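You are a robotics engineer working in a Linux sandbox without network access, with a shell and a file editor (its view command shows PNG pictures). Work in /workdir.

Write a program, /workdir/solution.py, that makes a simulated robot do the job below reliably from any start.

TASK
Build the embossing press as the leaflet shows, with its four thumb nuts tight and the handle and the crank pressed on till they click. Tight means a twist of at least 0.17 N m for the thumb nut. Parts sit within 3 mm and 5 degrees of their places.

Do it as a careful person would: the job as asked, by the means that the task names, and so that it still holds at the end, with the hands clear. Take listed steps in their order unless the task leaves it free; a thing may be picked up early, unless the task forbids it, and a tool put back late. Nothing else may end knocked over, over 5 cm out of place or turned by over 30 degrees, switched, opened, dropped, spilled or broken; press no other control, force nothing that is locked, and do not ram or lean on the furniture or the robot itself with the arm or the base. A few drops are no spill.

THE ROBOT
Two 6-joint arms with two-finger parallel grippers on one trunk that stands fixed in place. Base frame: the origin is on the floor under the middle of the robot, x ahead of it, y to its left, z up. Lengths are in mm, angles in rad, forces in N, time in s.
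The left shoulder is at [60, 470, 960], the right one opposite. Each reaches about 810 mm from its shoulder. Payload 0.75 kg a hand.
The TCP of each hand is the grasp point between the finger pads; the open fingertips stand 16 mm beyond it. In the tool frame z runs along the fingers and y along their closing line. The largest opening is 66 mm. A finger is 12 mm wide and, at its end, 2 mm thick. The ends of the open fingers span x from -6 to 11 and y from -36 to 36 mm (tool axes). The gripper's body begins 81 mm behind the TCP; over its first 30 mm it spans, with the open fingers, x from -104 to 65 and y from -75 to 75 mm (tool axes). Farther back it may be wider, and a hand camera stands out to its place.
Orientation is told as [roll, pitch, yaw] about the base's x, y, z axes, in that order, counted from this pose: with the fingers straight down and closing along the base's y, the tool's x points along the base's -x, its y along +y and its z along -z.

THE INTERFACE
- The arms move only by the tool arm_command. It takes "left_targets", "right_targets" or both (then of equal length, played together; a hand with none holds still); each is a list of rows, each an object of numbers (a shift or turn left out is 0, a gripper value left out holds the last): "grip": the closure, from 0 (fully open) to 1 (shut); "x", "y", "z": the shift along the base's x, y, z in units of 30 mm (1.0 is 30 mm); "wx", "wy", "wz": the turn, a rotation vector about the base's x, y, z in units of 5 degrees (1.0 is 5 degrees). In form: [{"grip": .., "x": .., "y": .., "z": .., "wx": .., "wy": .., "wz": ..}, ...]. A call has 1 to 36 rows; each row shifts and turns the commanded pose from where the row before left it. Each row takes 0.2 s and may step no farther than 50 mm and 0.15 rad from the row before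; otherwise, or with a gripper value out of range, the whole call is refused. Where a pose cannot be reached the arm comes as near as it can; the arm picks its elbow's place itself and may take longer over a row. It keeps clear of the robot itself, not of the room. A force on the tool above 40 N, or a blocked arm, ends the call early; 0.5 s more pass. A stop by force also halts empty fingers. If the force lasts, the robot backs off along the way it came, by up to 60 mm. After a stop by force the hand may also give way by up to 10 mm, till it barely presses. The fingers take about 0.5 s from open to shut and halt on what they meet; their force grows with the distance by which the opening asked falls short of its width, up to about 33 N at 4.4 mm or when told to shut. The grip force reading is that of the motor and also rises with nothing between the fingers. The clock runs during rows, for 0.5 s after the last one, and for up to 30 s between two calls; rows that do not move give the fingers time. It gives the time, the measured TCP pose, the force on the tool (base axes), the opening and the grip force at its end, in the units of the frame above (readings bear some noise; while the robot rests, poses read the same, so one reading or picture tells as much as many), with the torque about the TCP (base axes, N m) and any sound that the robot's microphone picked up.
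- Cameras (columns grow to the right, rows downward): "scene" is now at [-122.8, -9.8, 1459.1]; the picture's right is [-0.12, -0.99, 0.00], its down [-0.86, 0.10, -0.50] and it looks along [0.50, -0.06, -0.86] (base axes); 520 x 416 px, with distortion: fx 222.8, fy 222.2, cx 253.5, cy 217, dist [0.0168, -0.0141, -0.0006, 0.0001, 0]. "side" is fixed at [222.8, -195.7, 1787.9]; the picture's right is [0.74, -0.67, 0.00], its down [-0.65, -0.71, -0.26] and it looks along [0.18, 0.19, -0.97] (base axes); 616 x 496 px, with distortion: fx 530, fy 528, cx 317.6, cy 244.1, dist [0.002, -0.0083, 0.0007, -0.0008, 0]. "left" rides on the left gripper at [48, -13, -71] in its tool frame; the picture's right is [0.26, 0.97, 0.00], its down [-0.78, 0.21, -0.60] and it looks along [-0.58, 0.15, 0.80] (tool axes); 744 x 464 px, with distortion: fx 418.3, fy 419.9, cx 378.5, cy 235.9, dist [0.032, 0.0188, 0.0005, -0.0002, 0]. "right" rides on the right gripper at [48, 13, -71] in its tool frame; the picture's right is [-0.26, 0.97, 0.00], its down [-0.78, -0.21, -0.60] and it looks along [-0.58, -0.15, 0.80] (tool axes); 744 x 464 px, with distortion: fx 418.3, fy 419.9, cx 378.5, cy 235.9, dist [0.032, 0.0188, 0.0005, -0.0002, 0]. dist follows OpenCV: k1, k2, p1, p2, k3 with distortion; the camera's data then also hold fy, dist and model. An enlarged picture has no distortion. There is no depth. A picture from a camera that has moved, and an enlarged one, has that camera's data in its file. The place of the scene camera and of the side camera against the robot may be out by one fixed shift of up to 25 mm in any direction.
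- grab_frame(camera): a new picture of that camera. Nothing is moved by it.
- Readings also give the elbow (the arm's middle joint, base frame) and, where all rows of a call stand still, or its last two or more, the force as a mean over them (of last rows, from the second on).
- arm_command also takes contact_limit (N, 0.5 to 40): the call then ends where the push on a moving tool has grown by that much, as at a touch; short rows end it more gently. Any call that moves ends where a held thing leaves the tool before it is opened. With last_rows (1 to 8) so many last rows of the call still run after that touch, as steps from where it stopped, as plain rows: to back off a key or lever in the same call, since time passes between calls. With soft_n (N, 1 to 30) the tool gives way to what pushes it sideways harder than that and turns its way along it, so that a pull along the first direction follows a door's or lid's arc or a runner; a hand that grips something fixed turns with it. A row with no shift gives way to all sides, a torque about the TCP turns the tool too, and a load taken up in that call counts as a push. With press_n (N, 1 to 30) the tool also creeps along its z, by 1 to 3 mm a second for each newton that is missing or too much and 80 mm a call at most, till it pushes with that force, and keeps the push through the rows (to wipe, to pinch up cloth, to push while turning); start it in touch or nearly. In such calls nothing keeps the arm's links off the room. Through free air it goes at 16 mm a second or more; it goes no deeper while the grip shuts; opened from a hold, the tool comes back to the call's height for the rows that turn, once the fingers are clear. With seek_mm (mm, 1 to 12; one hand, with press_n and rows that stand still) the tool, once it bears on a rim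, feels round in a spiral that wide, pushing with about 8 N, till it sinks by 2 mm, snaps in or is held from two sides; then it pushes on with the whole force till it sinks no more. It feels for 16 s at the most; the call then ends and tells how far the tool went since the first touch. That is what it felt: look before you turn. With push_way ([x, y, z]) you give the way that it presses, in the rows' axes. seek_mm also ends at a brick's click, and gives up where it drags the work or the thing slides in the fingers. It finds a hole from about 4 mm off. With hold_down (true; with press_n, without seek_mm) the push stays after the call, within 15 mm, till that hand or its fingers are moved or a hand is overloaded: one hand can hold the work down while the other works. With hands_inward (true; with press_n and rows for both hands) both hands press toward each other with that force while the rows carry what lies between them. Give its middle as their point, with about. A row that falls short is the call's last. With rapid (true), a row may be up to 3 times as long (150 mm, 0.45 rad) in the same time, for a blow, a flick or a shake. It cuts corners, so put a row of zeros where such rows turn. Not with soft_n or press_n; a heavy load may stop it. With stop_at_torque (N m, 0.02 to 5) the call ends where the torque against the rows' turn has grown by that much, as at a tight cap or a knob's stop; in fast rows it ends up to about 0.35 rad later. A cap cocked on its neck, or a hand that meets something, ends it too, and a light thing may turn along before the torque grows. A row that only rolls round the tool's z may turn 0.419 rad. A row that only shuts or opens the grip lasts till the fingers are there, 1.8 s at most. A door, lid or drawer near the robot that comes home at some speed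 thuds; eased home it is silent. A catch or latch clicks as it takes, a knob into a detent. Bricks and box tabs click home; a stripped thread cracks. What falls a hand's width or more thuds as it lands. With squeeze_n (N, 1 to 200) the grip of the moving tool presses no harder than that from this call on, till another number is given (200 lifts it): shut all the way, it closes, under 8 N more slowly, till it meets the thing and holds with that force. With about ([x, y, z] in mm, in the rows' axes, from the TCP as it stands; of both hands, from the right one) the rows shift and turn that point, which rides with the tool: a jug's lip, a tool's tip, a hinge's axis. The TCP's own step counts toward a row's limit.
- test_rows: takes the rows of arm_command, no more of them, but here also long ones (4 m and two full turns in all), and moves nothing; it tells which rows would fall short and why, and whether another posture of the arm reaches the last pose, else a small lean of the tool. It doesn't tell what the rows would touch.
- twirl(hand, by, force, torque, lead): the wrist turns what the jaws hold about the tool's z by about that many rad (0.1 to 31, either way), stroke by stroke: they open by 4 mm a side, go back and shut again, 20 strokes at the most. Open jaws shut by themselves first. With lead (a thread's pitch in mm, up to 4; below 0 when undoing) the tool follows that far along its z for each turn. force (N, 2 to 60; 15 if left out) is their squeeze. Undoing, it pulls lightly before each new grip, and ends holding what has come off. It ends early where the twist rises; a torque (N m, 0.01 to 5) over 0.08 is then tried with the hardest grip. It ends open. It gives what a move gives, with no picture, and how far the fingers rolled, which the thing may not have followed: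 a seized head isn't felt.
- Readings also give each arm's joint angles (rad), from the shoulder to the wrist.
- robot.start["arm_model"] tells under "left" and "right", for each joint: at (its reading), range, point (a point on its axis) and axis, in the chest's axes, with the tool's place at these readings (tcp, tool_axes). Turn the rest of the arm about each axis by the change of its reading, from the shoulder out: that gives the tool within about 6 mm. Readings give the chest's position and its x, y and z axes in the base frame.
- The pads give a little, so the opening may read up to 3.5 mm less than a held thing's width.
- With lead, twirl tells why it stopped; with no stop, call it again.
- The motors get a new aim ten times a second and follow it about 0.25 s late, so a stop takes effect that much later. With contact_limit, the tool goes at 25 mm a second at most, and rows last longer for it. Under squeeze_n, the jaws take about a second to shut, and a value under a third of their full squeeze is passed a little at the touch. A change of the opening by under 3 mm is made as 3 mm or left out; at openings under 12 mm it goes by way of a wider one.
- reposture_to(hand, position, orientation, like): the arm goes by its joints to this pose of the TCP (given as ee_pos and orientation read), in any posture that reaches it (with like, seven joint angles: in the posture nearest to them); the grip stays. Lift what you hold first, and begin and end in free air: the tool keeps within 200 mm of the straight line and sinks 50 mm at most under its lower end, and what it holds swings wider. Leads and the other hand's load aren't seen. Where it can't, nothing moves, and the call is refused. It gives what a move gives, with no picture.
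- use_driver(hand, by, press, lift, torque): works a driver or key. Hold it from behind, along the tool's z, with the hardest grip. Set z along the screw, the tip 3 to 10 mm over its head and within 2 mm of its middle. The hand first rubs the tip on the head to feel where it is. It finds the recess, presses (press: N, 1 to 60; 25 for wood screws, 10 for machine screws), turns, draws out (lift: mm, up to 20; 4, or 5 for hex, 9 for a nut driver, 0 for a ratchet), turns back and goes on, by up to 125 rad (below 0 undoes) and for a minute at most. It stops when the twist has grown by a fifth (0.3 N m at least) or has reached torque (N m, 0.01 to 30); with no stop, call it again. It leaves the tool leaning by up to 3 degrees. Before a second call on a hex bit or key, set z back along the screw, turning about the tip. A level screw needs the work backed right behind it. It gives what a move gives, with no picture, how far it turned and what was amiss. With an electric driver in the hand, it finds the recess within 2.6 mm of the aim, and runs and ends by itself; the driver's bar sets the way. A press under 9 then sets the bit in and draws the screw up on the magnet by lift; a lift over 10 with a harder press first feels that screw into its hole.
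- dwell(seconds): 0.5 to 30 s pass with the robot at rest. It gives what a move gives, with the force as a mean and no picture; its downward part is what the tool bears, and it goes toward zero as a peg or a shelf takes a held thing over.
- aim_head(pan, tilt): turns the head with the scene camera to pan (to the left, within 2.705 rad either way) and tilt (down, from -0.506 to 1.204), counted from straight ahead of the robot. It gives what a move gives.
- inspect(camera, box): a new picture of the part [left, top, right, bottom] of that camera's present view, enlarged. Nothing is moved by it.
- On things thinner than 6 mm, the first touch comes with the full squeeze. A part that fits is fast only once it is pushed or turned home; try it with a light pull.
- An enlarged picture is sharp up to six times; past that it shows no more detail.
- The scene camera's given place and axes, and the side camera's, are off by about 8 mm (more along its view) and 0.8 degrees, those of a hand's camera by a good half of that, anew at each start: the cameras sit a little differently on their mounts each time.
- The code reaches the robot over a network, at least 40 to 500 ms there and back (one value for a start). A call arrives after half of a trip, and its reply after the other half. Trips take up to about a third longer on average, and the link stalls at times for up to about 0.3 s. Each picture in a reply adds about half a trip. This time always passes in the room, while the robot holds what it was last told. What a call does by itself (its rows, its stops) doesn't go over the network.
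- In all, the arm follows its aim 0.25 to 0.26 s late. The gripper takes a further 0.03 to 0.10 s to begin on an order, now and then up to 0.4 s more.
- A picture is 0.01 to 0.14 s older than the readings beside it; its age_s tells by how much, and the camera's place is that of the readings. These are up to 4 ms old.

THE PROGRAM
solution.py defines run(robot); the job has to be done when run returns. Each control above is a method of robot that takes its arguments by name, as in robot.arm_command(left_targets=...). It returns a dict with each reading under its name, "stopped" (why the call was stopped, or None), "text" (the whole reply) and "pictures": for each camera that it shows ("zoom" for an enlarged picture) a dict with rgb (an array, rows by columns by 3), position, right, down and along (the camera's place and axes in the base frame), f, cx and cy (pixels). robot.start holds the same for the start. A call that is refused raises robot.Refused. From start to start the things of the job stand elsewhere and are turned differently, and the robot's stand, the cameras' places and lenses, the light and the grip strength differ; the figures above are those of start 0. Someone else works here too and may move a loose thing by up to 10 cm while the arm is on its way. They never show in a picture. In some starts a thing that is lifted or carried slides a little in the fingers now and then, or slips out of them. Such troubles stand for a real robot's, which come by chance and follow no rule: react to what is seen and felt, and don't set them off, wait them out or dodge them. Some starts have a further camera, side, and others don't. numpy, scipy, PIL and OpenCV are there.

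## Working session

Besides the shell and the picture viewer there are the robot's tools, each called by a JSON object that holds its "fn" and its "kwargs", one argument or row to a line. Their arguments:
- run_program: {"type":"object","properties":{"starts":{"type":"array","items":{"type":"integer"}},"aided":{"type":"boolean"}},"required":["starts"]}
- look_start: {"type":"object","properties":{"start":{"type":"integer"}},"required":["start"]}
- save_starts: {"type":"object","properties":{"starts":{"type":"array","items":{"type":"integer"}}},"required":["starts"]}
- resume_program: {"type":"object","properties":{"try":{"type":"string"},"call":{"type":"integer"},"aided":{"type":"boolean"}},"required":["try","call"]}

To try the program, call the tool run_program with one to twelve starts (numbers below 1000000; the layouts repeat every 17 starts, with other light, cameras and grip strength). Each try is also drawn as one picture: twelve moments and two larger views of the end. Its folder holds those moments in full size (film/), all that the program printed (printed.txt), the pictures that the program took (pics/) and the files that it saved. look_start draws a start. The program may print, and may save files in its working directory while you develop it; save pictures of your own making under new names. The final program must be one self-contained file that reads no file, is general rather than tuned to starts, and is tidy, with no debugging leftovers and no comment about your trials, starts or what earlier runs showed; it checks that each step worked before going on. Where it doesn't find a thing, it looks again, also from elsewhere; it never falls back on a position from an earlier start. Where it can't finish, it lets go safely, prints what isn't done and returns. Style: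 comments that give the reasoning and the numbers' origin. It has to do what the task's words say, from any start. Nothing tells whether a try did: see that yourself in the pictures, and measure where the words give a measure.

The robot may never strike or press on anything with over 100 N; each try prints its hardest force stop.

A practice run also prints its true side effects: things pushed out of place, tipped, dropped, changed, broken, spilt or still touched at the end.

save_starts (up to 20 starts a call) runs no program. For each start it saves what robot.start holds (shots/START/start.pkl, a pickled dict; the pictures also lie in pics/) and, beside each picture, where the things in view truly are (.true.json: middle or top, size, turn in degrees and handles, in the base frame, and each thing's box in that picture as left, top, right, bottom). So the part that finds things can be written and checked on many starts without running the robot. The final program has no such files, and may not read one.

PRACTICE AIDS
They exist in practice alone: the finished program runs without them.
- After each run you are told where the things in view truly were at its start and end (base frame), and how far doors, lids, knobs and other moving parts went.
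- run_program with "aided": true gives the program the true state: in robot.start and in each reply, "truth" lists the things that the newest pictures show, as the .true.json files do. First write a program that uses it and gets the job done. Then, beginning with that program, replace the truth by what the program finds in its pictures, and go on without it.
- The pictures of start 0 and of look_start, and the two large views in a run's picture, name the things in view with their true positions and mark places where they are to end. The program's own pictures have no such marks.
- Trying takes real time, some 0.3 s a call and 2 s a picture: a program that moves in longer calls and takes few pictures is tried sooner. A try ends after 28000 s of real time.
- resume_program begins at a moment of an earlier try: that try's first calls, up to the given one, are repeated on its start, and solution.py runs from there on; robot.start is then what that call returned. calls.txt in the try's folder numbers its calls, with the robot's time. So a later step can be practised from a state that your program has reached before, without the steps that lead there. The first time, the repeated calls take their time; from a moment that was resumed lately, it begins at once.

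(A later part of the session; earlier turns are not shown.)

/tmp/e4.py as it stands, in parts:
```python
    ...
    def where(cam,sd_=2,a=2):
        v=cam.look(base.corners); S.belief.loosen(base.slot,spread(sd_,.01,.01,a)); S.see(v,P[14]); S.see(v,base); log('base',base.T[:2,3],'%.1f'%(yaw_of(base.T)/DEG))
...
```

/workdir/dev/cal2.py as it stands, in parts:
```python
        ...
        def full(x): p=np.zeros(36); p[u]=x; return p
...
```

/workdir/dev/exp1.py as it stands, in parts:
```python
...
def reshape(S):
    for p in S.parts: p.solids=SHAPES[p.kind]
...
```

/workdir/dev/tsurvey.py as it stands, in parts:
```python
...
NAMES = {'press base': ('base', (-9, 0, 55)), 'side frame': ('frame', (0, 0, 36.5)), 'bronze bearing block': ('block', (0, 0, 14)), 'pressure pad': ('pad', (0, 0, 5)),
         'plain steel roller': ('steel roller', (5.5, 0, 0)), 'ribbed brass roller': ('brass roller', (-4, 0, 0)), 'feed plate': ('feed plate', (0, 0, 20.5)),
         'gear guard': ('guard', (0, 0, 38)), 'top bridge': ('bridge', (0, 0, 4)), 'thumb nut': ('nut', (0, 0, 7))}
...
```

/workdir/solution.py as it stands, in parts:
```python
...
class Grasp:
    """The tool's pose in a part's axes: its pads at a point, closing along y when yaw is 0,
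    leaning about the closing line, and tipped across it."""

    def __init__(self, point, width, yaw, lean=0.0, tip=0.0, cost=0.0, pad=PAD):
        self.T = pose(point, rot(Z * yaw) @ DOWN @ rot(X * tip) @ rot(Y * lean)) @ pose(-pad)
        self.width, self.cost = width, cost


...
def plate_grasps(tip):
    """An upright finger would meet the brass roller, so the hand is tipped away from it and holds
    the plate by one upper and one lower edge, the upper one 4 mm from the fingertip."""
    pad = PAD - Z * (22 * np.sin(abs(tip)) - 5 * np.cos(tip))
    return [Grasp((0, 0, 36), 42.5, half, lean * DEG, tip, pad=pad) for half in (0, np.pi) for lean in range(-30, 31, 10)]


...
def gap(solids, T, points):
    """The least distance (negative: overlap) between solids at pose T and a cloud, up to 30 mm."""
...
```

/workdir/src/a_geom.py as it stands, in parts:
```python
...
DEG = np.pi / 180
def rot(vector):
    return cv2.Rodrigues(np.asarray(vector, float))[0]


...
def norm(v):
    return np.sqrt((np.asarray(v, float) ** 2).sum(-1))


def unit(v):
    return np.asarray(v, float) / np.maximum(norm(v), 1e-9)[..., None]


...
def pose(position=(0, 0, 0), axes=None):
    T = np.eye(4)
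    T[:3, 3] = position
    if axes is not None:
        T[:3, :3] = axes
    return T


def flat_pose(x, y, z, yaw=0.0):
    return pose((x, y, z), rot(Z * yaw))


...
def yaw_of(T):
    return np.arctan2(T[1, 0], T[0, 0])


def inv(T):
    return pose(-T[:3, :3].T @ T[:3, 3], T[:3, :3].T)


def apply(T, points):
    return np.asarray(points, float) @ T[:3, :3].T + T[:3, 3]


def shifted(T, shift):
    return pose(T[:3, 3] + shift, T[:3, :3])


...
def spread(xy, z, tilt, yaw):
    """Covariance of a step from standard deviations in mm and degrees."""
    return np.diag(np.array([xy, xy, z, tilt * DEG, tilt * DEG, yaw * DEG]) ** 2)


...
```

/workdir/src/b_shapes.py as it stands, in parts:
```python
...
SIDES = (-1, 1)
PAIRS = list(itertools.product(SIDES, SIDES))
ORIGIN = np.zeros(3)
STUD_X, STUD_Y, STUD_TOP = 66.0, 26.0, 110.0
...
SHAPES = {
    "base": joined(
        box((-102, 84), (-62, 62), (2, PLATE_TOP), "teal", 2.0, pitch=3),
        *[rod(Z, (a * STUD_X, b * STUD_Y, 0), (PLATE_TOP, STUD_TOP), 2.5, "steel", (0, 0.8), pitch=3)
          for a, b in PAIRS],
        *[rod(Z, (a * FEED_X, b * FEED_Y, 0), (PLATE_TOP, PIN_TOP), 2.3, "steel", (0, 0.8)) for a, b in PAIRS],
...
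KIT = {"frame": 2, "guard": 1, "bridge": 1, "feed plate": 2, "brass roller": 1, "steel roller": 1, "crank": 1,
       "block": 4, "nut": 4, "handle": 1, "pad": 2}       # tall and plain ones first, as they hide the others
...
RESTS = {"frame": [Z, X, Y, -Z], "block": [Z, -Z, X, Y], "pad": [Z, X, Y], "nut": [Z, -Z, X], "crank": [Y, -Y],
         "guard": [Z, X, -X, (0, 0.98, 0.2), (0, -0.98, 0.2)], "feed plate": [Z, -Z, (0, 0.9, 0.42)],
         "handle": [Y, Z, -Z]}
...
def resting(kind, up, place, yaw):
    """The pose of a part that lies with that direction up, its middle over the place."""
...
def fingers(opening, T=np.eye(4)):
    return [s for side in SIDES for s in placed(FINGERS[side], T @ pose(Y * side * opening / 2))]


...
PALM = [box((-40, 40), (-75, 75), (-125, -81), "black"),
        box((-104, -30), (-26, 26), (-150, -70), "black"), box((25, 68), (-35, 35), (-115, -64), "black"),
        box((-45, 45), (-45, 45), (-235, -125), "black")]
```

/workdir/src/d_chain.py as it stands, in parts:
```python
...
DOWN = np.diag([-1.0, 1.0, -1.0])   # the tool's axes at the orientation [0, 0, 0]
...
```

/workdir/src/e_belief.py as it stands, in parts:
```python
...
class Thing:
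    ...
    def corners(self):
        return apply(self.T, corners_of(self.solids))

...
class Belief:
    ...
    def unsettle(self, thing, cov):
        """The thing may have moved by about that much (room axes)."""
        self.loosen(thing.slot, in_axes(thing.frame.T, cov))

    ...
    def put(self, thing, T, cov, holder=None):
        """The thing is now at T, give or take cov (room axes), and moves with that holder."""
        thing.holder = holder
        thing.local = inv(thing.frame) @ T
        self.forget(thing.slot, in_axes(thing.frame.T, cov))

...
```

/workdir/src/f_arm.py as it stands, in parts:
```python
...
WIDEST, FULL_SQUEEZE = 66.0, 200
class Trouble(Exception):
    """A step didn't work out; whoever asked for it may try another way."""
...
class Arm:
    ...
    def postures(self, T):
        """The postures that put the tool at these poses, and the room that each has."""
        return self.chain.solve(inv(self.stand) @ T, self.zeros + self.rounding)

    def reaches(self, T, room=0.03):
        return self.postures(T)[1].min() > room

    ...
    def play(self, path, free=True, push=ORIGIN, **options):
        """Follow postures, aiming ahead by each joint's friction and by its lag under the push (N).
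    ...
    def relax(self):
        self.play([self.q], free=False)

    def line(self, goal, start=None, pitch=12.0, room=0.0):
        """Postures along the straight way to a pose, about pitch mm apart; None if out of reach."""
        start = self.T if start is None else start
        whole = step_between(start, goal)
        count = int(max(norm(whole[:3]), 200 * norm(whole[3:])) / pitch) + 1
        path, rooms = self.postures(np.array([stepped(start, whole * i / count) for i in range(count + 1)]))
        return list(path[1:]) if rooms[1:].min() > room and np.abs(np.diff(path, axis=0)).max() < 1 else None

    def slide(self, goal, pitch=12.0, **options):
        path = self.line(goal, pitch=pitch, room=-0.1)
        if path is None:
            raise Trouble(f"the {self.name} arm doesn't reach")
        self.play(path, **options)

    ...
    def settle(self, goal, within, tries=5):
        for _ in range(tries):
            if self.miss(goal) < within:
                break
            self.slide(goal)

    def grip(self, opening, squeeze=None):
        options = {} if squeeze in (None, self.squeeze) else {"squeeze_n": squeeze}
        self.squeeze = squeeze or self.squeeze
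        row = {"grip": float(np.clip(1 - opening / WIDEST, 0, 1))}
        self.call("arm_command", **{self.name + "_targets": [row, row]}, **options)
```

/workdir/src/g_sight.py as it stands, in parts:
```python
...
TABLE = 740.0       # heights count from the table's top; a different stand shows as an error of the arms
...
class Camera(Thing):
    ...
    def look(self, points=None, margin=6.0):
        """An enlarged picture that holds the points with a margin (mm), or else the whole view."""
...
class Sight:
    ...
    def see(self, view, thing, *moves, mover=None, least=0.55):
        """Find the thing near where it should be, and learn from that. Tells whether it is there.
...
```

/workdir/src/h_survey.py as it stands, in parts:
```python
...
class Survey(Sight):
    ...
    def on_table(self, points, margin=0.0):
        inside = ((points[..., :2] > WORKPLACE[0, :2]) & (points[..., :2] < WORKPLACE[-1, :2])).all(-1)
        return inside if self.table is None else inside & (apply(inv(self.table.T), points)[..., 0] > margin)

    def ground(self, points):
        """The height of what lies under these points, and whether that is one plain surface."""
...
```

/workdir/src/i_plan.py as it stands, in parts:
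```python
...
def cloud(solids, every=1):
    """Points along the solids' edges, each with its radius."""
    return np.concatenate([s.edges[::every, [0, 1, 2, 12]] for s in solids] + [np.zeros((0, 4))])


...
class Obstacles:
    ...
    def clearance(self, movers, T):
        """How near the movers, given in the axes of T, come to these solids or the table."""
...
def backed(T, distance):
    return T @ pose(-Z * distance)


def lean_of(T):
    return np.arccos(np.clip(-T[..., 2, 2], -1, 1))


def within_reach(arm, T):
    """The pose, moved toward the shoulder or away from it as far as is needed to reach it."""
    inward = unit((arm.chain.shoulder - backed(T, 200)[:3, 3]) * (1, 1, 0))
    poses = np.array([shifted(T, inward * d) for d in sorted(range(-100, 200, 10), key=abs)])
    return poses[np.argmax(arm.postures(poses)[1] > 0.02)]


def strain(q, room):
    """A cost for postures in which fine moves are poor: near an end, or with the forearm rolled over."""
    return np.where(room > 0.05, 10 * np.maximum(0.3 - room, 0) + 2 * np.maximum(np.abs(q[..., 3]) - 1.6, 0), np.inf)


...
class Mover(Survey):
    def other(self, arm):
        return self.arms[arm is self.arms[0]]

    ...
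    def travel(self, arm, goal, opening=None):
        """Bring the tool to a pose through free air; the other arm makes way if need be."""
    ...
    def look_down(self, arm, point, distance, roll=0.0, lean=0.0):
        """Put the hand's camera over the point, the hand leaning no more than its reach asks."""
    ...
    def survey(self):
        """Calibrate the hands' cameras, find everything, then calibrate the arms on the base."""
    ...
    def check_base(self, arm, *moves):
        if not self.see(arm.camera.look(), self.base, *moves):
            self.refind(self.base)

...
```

```bash
cd /workdir
cat > src/j_hands.py <<'E'


# ----------------------------------------------------------------------------------------------
# Ways to hold each part, and plans that bring it from where it lies to where it belongs. Where no
# grasp suits both ends, the part is set down on the way and taken anew, by either arm.
# ----------------------------------------------------------------------------------------------

PAD = np.array([3.65, 0, 12])       # the middle of where the fingertips touch, in the tool's axes
STEEPEST = 70 * DEG                 # at more lean the hand's body comes too near the table
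ALL_ROUND, FROM_ABOVE = np.arange(-180, 180, 7.5), np.arange(-60, 61, 7.5)
# What a part may do in the fingers: creep, slide a little, or swing round.
SLIPS = spread(0.2, 0.2, 0.3, 0.3), spread(2, 3, 3, 3), spread(4, 6, 10, 6)


class Grasp:
    """The tool's pose in a part's axes: its pads at a point, closing along y when yaw is 0,
    leaning about the closing line, and tipped across it (degrees)."""

    def __init__(self, point, width, yaw=0.0, lean=0.0, tip=0.0, cost=0.0, pad=PAD):
        self.T = pose(point, rot(Z * yaw * DEG) @ DOWN @ rot(X * tip * DEG) @ rot(Y * lean * DEG)) @ pose(-pad)
        self.width, self.cost = width, cost


def pinches(axis, width, points, cost=0.0, tips=(0, -5, 5, -10, 10), leans=ALL_ROUND):
    """Grasps on two flat faces across x or y. The fingers' faces slant by 5.6 degrees, so a small tip is harmless."""
    return [Grasp(point, width, 90 * (axis is X) + half, lean, tip, cost + (tip / 6) ** 2)
            for point in points for half in (0, 180) for tip in tips for lean in leans]


def round_pinches(width, x, depth, tips, leans):
    """Grasps on a rod along x, with the pads that far past its axis."""
    return [Grasp((x, 0, 0), width, half, lean, tip, pad=PAD - Z * depth) for half in (0, 180) for tip in tips for lean in leans]


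def plate_grasps(tip):
    """An upright finger would meet the brass roller, so the hand is tipped away from it and holds
    the plate by one upper and one lower edge, the upper one 4 mm from the fingertip."""
    pad = PAD - Z * (22 * np.sin(abs(tip) * DEG) - 5 * np.cos(tip * DEG))
    return [Grasp((0, 0, 36), 42.5, half, lean, tip, pad=pad) for half in (0, 180) for lean in FROM_ABOVE[3:-3]]


GRASPS = {
    "frame": pinches(X, 16, [(0, b * STUD_Y, 55) for b in SIDES]) + pinches(Y, 22.8, [(0, b * 24.6, 60) for b in SIDES], 1),
    "block": pinches(X, 23.2, [(0, 0, 14)]) + pinches(X, 23.2, [(0, 0, 16.5)], 0.5) + pinches(Y, 34, [(0, 0, 14)], 6, [0]),
    "pad": pinches(X, 23.2, [(0, 0, 9)], leans=FROM_ABOVE) + pinches(X, 23.2, [(0, 0, 6)], 1),
    "steel roller": round_pinches(27, 0, 4, range(-30, 31, 10), FROM_ABOVE),
    "brass roller": round_pinches(26.4, 0, 4, range(-30, 31, 10), FROM_ABOVE),
    "guard": pinches(Y, 41, [(0, 0, 62), (0, 0, 68)]) + pinches(X, 17, [(0, b * 18, 70) for b in SIDES], 3, [0]),
    "feed plate": plate_grasps(27) + plate_grasps(-27) + pinches(Y, 44, [(0, 0, 35)], leans=FROM_ABOVE),
    "bridge": pinches(Y, 44, [(0, 0, 3)], leans=FROM_ABOVE) + pinches(Y, 44, [(0, 0, 5)], 0.3, leans=FROM_ABOVE),
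    "nut": [Grasp((0, 0, 6.5 + abs(lean) / 20), 23.6, yaw, lean) for yaw in range(0, 360, 15) for lean in FROM_ABOVE]
           + [Grasp((0, 0, 9), 23.6, yaw, lean, cost=2) for yaw in range(0, 360, 30) for lean in range(-180, 180, 15)],
    "handle": pinches(Y, 14, [(0, 0, 26)], leans=FROM_ABOVE)
              + pinches(X, 15.6, [(a * 30, b, z) for a, b in PAIRS for z in (6, 8)], tips=[0]),
    "crank": [g for x in (7, 9) for g in round_pinches(16, x, 0, range(-180, 180, 10), FROM_ABOVE[4:-4])],
}
# Which side may be up when a part is set down, if not just its top.
STANDS = {"block": [Z, Y], "nut": [Z, X], "crank": [Y, -Y], "handle": [Y, -Y]}


class Halt:
    """A pose at which a part is taken or let go, and the shift by which it leaves or comes."""

    def __init__(self, T, away=30 * Z, spare=9.0, toll=0.0):
        self.T, self.poses = T, np.array([T, shifted(T, away)])
        self.spare, self.toll = spare, toll     # how far the fingers must be able to open, and a cost


def cheapest(costs, tolls, goals, legs):
    """The cheapest way from halt 0 to one of the halts 1 to goals, given what each hold costs at
    each halt: its cost, and for each leg the first halt, the hold and the last halt."""
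    spent = np.r_[0, np.full(len(costs) - 1, np.inf)]
    ways, best = [[]] * len(costs), (np.inf, [])
    for _ in range(legs):
        taken = spent[:, None] + costs
        source = taken.argmin(0)
        brought = taken.min(0) + costs
        spent = brought.min(1) + tolls
        ways = [ways[source[hold]] + [(source[hold], hold, halt)] for halt, hold in enumerate(brought.argmin(1))]
        best = min(best, *zip(spent[1:1 + goals], ways[1:]), key=lambda way: way[0])
        spent[:1 + goals] = np.inf
    return best


def hand_room(obstacles, T, opening):
    """The hand's clearance; its body is less well placed than its fingertips and wants 6 mm more."""
    return min(obstacles.clearance(fingers(opening), T), obstacles.clearance(PALM, T) - 6)


class Floor:
    """How far each place on the table is from its edges and from the given things, in cells of 2 mm."""

    def __init__(self, survey, things):
        cells = WORKPLACE[0] + 2 * np.mgrid[:310, :620, :1].T[0]
        behind = cells[..., 0] > max(tray_.corners[:, 0].max() for tray_ in survey.trays)      # not the job's room
        free = (survey.on_table(cells) & ~behind).astype(np.uint8).copy()
        for thing in things:
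            cv2.fillConvexPoly(free, cv2.convexHull(((thing.corners - WORKPLACE[0])[:, :2] / 2).astype(np.int32)), 0)
        self.distance = 2 * (cv2.distanceTransform(free, cv2.DIST_L2, 5) - cv2.distanceTransform(1 - free, cv2.DIST_L2, 5))

    def room(self, x, y):
        return self.distance[np.clip((y - WORKPLACE[0, 1]) / 2, 0, 619).astype(int),
                             np.clip((x - WORKPLACE[0, 0]) / 2, 0, 309).astype(int)]


class Hands(Mover):
    def __init__(self, robot):
        super().__init__(robot)
        self.setbacks, self.chance = 0, np.random.default_rng(0)

    def holding_costs(self, poses, grips):
        """For each arm and each of the grips (tool poses), what it costs to hold a thing at all these poses."""
        leans = lean_of(poses[0] @ grips)
        usable = leans < STEEPEST
        tools = poses[:, None] @ grips[usable]
        tools = np.r_[tools, backed(tools[:1], 55)]
        costs = np.full((2, len(grips)), np.inf)
        for row, arm in zip(costs, self.arms):
            q, room = arm.postures(tools)
            jumps = np.where(np.abs(q - q[0]).max((0, 2), initial=0) < 2.5, 0, np.inf)    # round the end of a joint's range
            row[usable] = strain(q, room).max(0) + jumps + 2 * leans[usable] + 2 * leans[usable] ** 2
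        return costs

    def spots(self, part):
        """A few free and level places to set the part down at, in all turns. The far part of the
        left tray and all of the right one bear holders, so they aren't used."""
        radius = norm(part.corners - part.middle).max()
        floor = Floor(self, [p for p in self.parts if p not in (part, self.table, self.trays[0])])
        places = np.mgrid[280:660:15, -300:420:15, :1].reshape(3, -1).T
        room = floor.room(places[:, 0], places[:, 1]) - radius
        far = np.max([norm((places - arm.chain.shoulder)[:, :2]) for arm in self.arms], axis=0)
        chosen = []
        for index in np.argsort(0.15 * far - np.minimum(room, 45)):
            place = places[index]
            if room[index] > 12 and len(chosen) < 10 and all(norm(place[:2] - other[:2]) > 60 for other, _ in chosen):
                level, plain = self.ground(place + radius * np.array([X, Y, -X, -Y]))
                if plain and (level == TABLE or apply(inv(self.trays[0].T), place)[0] + radius < 52):
                    chosen.append((place + Z * level, 0.06 * max(45 - room[index], 0)))
        return [Halt(resting(part.kind, up, place, yaw * DEG), toll=toll)
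                for place, toll in chosen for up in STANDS.get(part.kind, [Z]) for yaw in range(0, 360, 20)]

    def plan(self, part, goals, spots=()):
        """The cost of the best way to one of the goals, and its first leg: arm, grasp and where it ends.
        Clearances are slow to work out, so only those of the way that looks best are, till it stays best."""
        grasps, halts = list(GRASPS[part.kind]), [Halt(part.T), *goals, *spots]
        if part.holder in self.arms:
            grasps.append(Grasp(ORIGIN, part.holder.opening + 1))
            grasps[-1].T = inv(part.local)
        grips = np.array([grasp.T for grasp in grasps])
        own = np.array([grasp.cost for grasp in grasps]) + self.chance.random(len(grasps)) * min(self.setbacks, 3)
        costs = np.array([self.holding_costs(halt.poses, grips) + own / 2 for halt in halts])
        if part.holder in self.arms:    # a hold that has failed is only good for setting the part down
            costs[0], costs[1:1 + len(goals), :, -1] = np.inf, np.inf
            costs[0, self.arms.index(part.holder), -1] = 0
        obstacles, itself = self.obstacles(part), cloud(part.solids)
        tolls = np.array([8 + halt.toll for halt in halts])
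        checked = {(0, len(GRASPS[part.kind]))}
        while len(checked) < 1500:
            total, legs = cheapest(costs.reshape(len(halts), -1), tolls, len(goals), 4 if spots else 1)
            fresh = {(halt, hold % len(grasps)) for first, hold, last in legs for halt in (first, last)} - checked
            if not legs:
                break
            if not fresh:
                side, index = divmod(legs[0][1], len(grasps))
                return total, self.arms[side], grasps[index], halts[legs[0][2]]
            for halt, index in fresh:
                grasp = grasps[index]
                room = hand_room(obstacles, halts[halt].T @ grasp.T, grasp.width + halts[halt].spare)
                costs[halt, :, index] += 2 * max(1.5 - room, 0) if room > -2.5 else np.inf
                if index < len(GRASPS[part.kind]) and gap(fingers(grasp.width + 4) + PALM, grasp.T, itself) < 0:
                    costs[:, :, index] = np.inf
            checked |= fresh
        return np.inf, None, None, None

    def fetch(self, parts, goals):
        """Get the handiest of these parts into a grasp that suits one of the goals: gives the arm and that goal."""
        for _ in range(6):
            (cost, *leg), part = min(((self.plan(part, goals), part) for part in parts), key=lambda p: p[0][0])
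            if cost > 20:       # more than two easy legs cost
                cost, *leg = self.plan(part, goals, self.spots(part))
            if cost == np.inf:
                break
            arm, grasp, halt = leg
            if arm.held is not part:
                self.take(arm, part, grasp)
            if halt in goals:
                return arm, halt
            self.put_down(arm, halt.T)
            parts = [part]
        raise Trouble(f"there is no way to take the {parts[0].kind}")

    def standoff(self, arm, T):
        """A pose behind T at which the fingers can open wide, so that the camera sees what is between them."""
        obstacles = self.obstacles()
        poses = [backed(T, distance) for distance in (55, 75, 100, 40)]
        return max(poses, key=lambda P: min(hand_room(obstacles, P, WIDEST), 8) - 100 * (not arm.reaches(P)))

    def close_on(self, arm, part, grasp):
        """Look at the part from nearby, go in round it, and shut the fingers."""
        planned = part.T @ grasp.T
        self.travel(arm, self.standoff(arm, planned), WIDEST)
        if not self.see(arm.camera.look(part.corners, 15), part, spread(1, 0.5, 0.5, 1.5), spread(5, 3, 6, 8)):
            self.lose(part)
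            raise Trouble(f"the {part.kind} isn't where it was")
        goal, obstacles = part.T @ grasp.T, self.obstacles(part)
        spare = max((14, 11, 8), key=lambda s: min(hand_room(obstacles, goal, grasp.width + s), 2))
        if hand_room(obstacles, goal, grasp.width + spare) < -3 or norm(goal[:3, 3] - planned[:3, 3]) > 25:
            raise Trouble(f"the {part.kind} lies otherwise than it seemed")
        arm.slide(backed(goal, max(norm(arm.T[:3, 3] - goal[:3, 3]) - 15, 25)), pitch=5, opening=grasp.width + spare)
        arm.slide(backed(goal, 2), pitch=5)
        arm.settle(goal, 0.9)
        arm.grip(0, FULL_SQUEEZE)
        if abs(arm.opening + 1 - grasp.width) > 3.5:        # the pads give by about 1 mm
            self.belief.unsettle(part, SHOVED)
            raise Trouble(f"the fingers missed the {part.kind}")

    def take(self, arm, part, grasp):
        self.close_on(arm, part, grasp)
        self.belief.put(part, part.T, spread(1.2, 1, 2, 2), arm)
        arm.held, arm.width = part, arm.opening
        self.lift(arm)
        self.see(arm.camera.look(part.corners, 10), part, *SLIPS)

    def lift(self, arm, way=Z):
        """Draw the held part straight out till it is clear of everything."""
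        part, obstacles = arm.held, self.obstacles(arm.held)
        rise = next((h for h in range(25, 125, 10) if obstacles.clearance(part.solids, shifted(part.T, way * h)) > 6), 125)
        arm.slide(within_reach(arm, shifted(arm.T, way * rise)), pitch=4, free=False)

    def let_go(self, arm):
        """Take the strain off, open a little, and draw the fingers back before they open wide."""
        arm.relax()
        arm.grip(arm.opening + 7)
        arm.held = None
        goal = within_reach(arm, self.standoff(arm, arm.T))
        arm.slide(within_reach(arm, backed(arm.T, 20)), pitch=4, free=False)
        arm.slide(goal)
        arm.grip(WIDEST)

    def put_down(self, arm, T):
        part = arm.held
        self.travel(arm, within_reach(arm, shifted(T, Z * 25) @ inv(part.local)))
        self.see(arm.camera.look(part.corners, 10), part, *SLIPS)
        arm.settle(shifted(T, Z * 8) @ inv(part.local), 2)
        arm.slide(shifted(T, -Z * 1.5) @ inv(part.local), pitch=2.5, free=False)
        self.belief.put(part, T, spread(2, 0.5, 0.5, 3))
        self.let_go(arm)
        if not self.see(arm.camera.look(part.corners, 15), part, NUDGED, spread(6, 1, 3, 12)):
            self.lose(part)
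            raise Trouble(f"the {part.kind} didn't stay where it was set down")
E
cat > src/k_base.py <<'E'


# ----------------------------------------------------------------------------------------------
# Setting the base where both arms reach all of it. It is too heavy to lift, so it is drawn along
# by a stud and follows like a trailer. Places on the table are complex numbers here.
# ----------------------------------------------------------------------------------------------

STUDS = [complex(a * STUD_X, b * STUD_Y) for a, b in PAIRS]
FOOT = np.array([complex(x, y) for x in np.linspace(-102, 84, 11) for y in np.linspace(-62, 62, 8)
                 if x in (-102, 84) or abs(y) == 62])
HANDIEST = 345 + 10j        # midway between the arms, and as near to them as the robot's deck allows the hands


def trail(stud, angle, run):
    """Where the base goes (places and headings, in its own axes) on an arc of that turn and length.
    Friction acts at about 60 mm from the plate's middle, so the point that can't go sideways lies
    60 ** 2 / r behind the middle when the stud is r ahead of it."""
    middle, shares = FOOT.mean(), np.linspace(0, 1, 7)
    ahead = (stud - middle) / abs(stud - middle)
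    axle = middle - ahead * 60 ** 2 / abs(stud - middle)
    headings = np.exp(1j * angle * shares)
    chords = run * shares * np.sinc(angle * shares / (2 * np.pi)) * np.sqrt(headings)
    return axle + ahead * chords - axle * headings, headings


def on_top(place, heading):
    return flat_pose(place.real, place.imag, TABLE, np.angle(heading))


DRAGS = list(itertools.product(STUDS, np.arange(-80, 81, 10) * DEG, range(-120, 121, 20)))
TRAILS = np.array([trail(*drag) for drag in DRAGS])


def stud_grasps(stud):
    grasps = [Grasp((stud.real, stud.imag, z), 6, yaw, lean, cost=z / 15)
              for z in (36, 56) for yaw in range(0, 360, 20) for lean in range(-45, 46, 15)]
    hand, base = fingers(20) + PALM, cloud(SHAPES["base"], 2)
    return [grasp for grasp in grasps if gap(hand, grasp.T, base) > 4]


class Bench(Hands):
    def stand_for_press(self, floor):
        """The handiest free place. The crank's end points at the right shoulder: the arms are stiff
        only along their reach, and so each can also lean as its parts let it."""
        places = (np.arange(330, 620, 5)[:, None] + 1j * np.arange(-200, 100, 5)).ravel()
        headings = complex(*self.arms[1].chain.shoulder[:2]) - places
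        headings /= np.abs(headings)
        feet = places[:, None] + headings[:, None] * FOOT
        best = np.argmin(np.abs(places - HANDIEST) + 10 * np.maximum(18 - floor.room(feet.real, feet.imag).min(1), 0))
        return places[best], headings[best]

    def hold_for(self, index, grasps):
        """The best arm and grasp for a drag, with their cost."""
        poses = np.array([self.base.T @ shifted(on_top(*state), -Z * TABLE) for state in TRAILS[index].T[::2]])
        costs = self.holding_costs(poses, np.array([g.T for g in grasps])) + [g.cost for g in grasps]
        side, best = np.unravel_index(costs.argmin(), costs.shape)
        return costs.min(), self.arms[side], grasps[best], poses

    def next_drag(self, floor, goal, facing):
        """The first of up to four drags that bring the base to the goal, by a beam search; None if it is there."""
        def left(places, headings):
            return np.abs(places - goal) / 10 + np.abs(np.angle(headings / facing)) / (6 * DEG)

        def room(places, headings):
            feet = places[..., None] + headings[..., None] * FOOT
            return floor.room(feet.real, feet.imag).min(-1)

        places, headings = np.array([[complex(*self.base.T[:2, 3])], [np.exp(1j * yaw_of(self.base.T))]])
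        best = (left(places, headings)[0] + 0.3 * max(10 - room(places, headings)[0], 0), None)
        studs = np.array([drag[0] for drag in DRAGS])
        efforts = 2 + np.abs(np.diff(TRAILS[:, 0] + TRAILS[:, 1] * studs[:, None])).sum(1) / 150
        grasps, obstacles = {stud: stud_grasps(stud) for stud in STUDS}, self.obstacles(self.base)
        spent, firsts, holds = np.zeros(1), None, {}
        for _ in range(4):
            ends = places[:, None] + headings[:, None] * TRAILS[:, 0, -1], headings[:, None] * TRAILS[:, 1, -1]
            source, drag = np.divmod(np.argsort(spent[:, None] + efforts + left(*ends), axis=None)[:6000], len(DRAGS))
            places, headings = (places[source, None] + headings[source, None] * TRAILS[drag, 0],
                                headings[source, None] * TRAILS[drag, 1])
            # The base strays from its arc by up to 15 mm, so less room than that costs ever more.
            spent = spent[source] + efforts[drag] + (np.maximum(16 - room(places, headings)[:, 1:], 0) ** 2).mean(1) / 8
            places, headings = places[:, -1], headings[:, -1]
            keep = np.argsort(spent + left(places, headings))[:150]
            if firsts is None:
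                for k in keep:
                    cost, arm, grasp, poses = self.hold_for(drag[k], grasps[studs[drag[k]]])
                    holds[drag[k]] = (arm, grasp, TRAILS[drag[k]])
                    spent[k] += 0.3 * cost - 1 if min(hand_room(obstacles, T @ grasp.T, 20) for T in poses) > 8 else np.inf
            firsts = (drag if firsts is None else firsts[source])[keep]
            places, headings, spent = places[keep], headings[keep], spent[keep]
            totals = spent + left(places, headings)
            if totals.min() < best[0]:
                best = (totals.min(), holds[firsts[totals.argmin()]])
        return best[1]

    def drag(self, arm, grasp, states):
        self.close_on(arm, self.base, grasp)
        tools = [self.base.T @ shifted(on_top(*state), -Z * TABLE) @ grasp.T for state in states.T]
        try:
            for start, goal in zip(tools, tools[1:]):       # the bare base slides at about 5 N
                path = arm.line(goal, start, pitch=7, room=-0.1)
                if path:
                    arm.play(path, free=False, push=5 * unit(goal[:3, 3] - start[:3, 3]))
        finally:
            T = arm.T @ inv(grasp.T)
            self.belief.put(self.base, flat_pose(*T[:2, 3], TABLE, yaw_of(T)), spread(6, 0.05, 0.05, 5))
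        self.let_go(arm)
        self.look_down(arm, apply(self.base.T, Z * 30), 290)
        self.check_base(arm, NUDGED, spread(15, 0.01, 0.01, 12))

    def clear_bench(self):
        """Parts that lie between the trays go onto the left one, to leave room for the press."""
        for part in [part for part in self.parts if part.kind in KIT]:
            left, right = (apply(inv(tray_.T), part.middle)[1] for tray_ in self.trays)
            if part.holder in self.arms or (left < -135 and right > 135):
                arm, halt = self.fetch([part], [spot for spot in self.spots(part) if spot.T[2, 3] > TABLE + 3
                                                and spot.T[2, :3] @ RESTS.get(part.kind, [Z])[0] > 0.9])
                self.put_down(arm, halt.T)

    def set_base(self):
        for _ in range(10):
            floor = Floor(self, [part for part in self.parts if part not in (self.base, self.table)])
            hold = self.next_drag(floor, *self.stand_for_press(floor))
            if hold is None:
                break
            self.drag(*hold)
E
```

```text
(no output)
```

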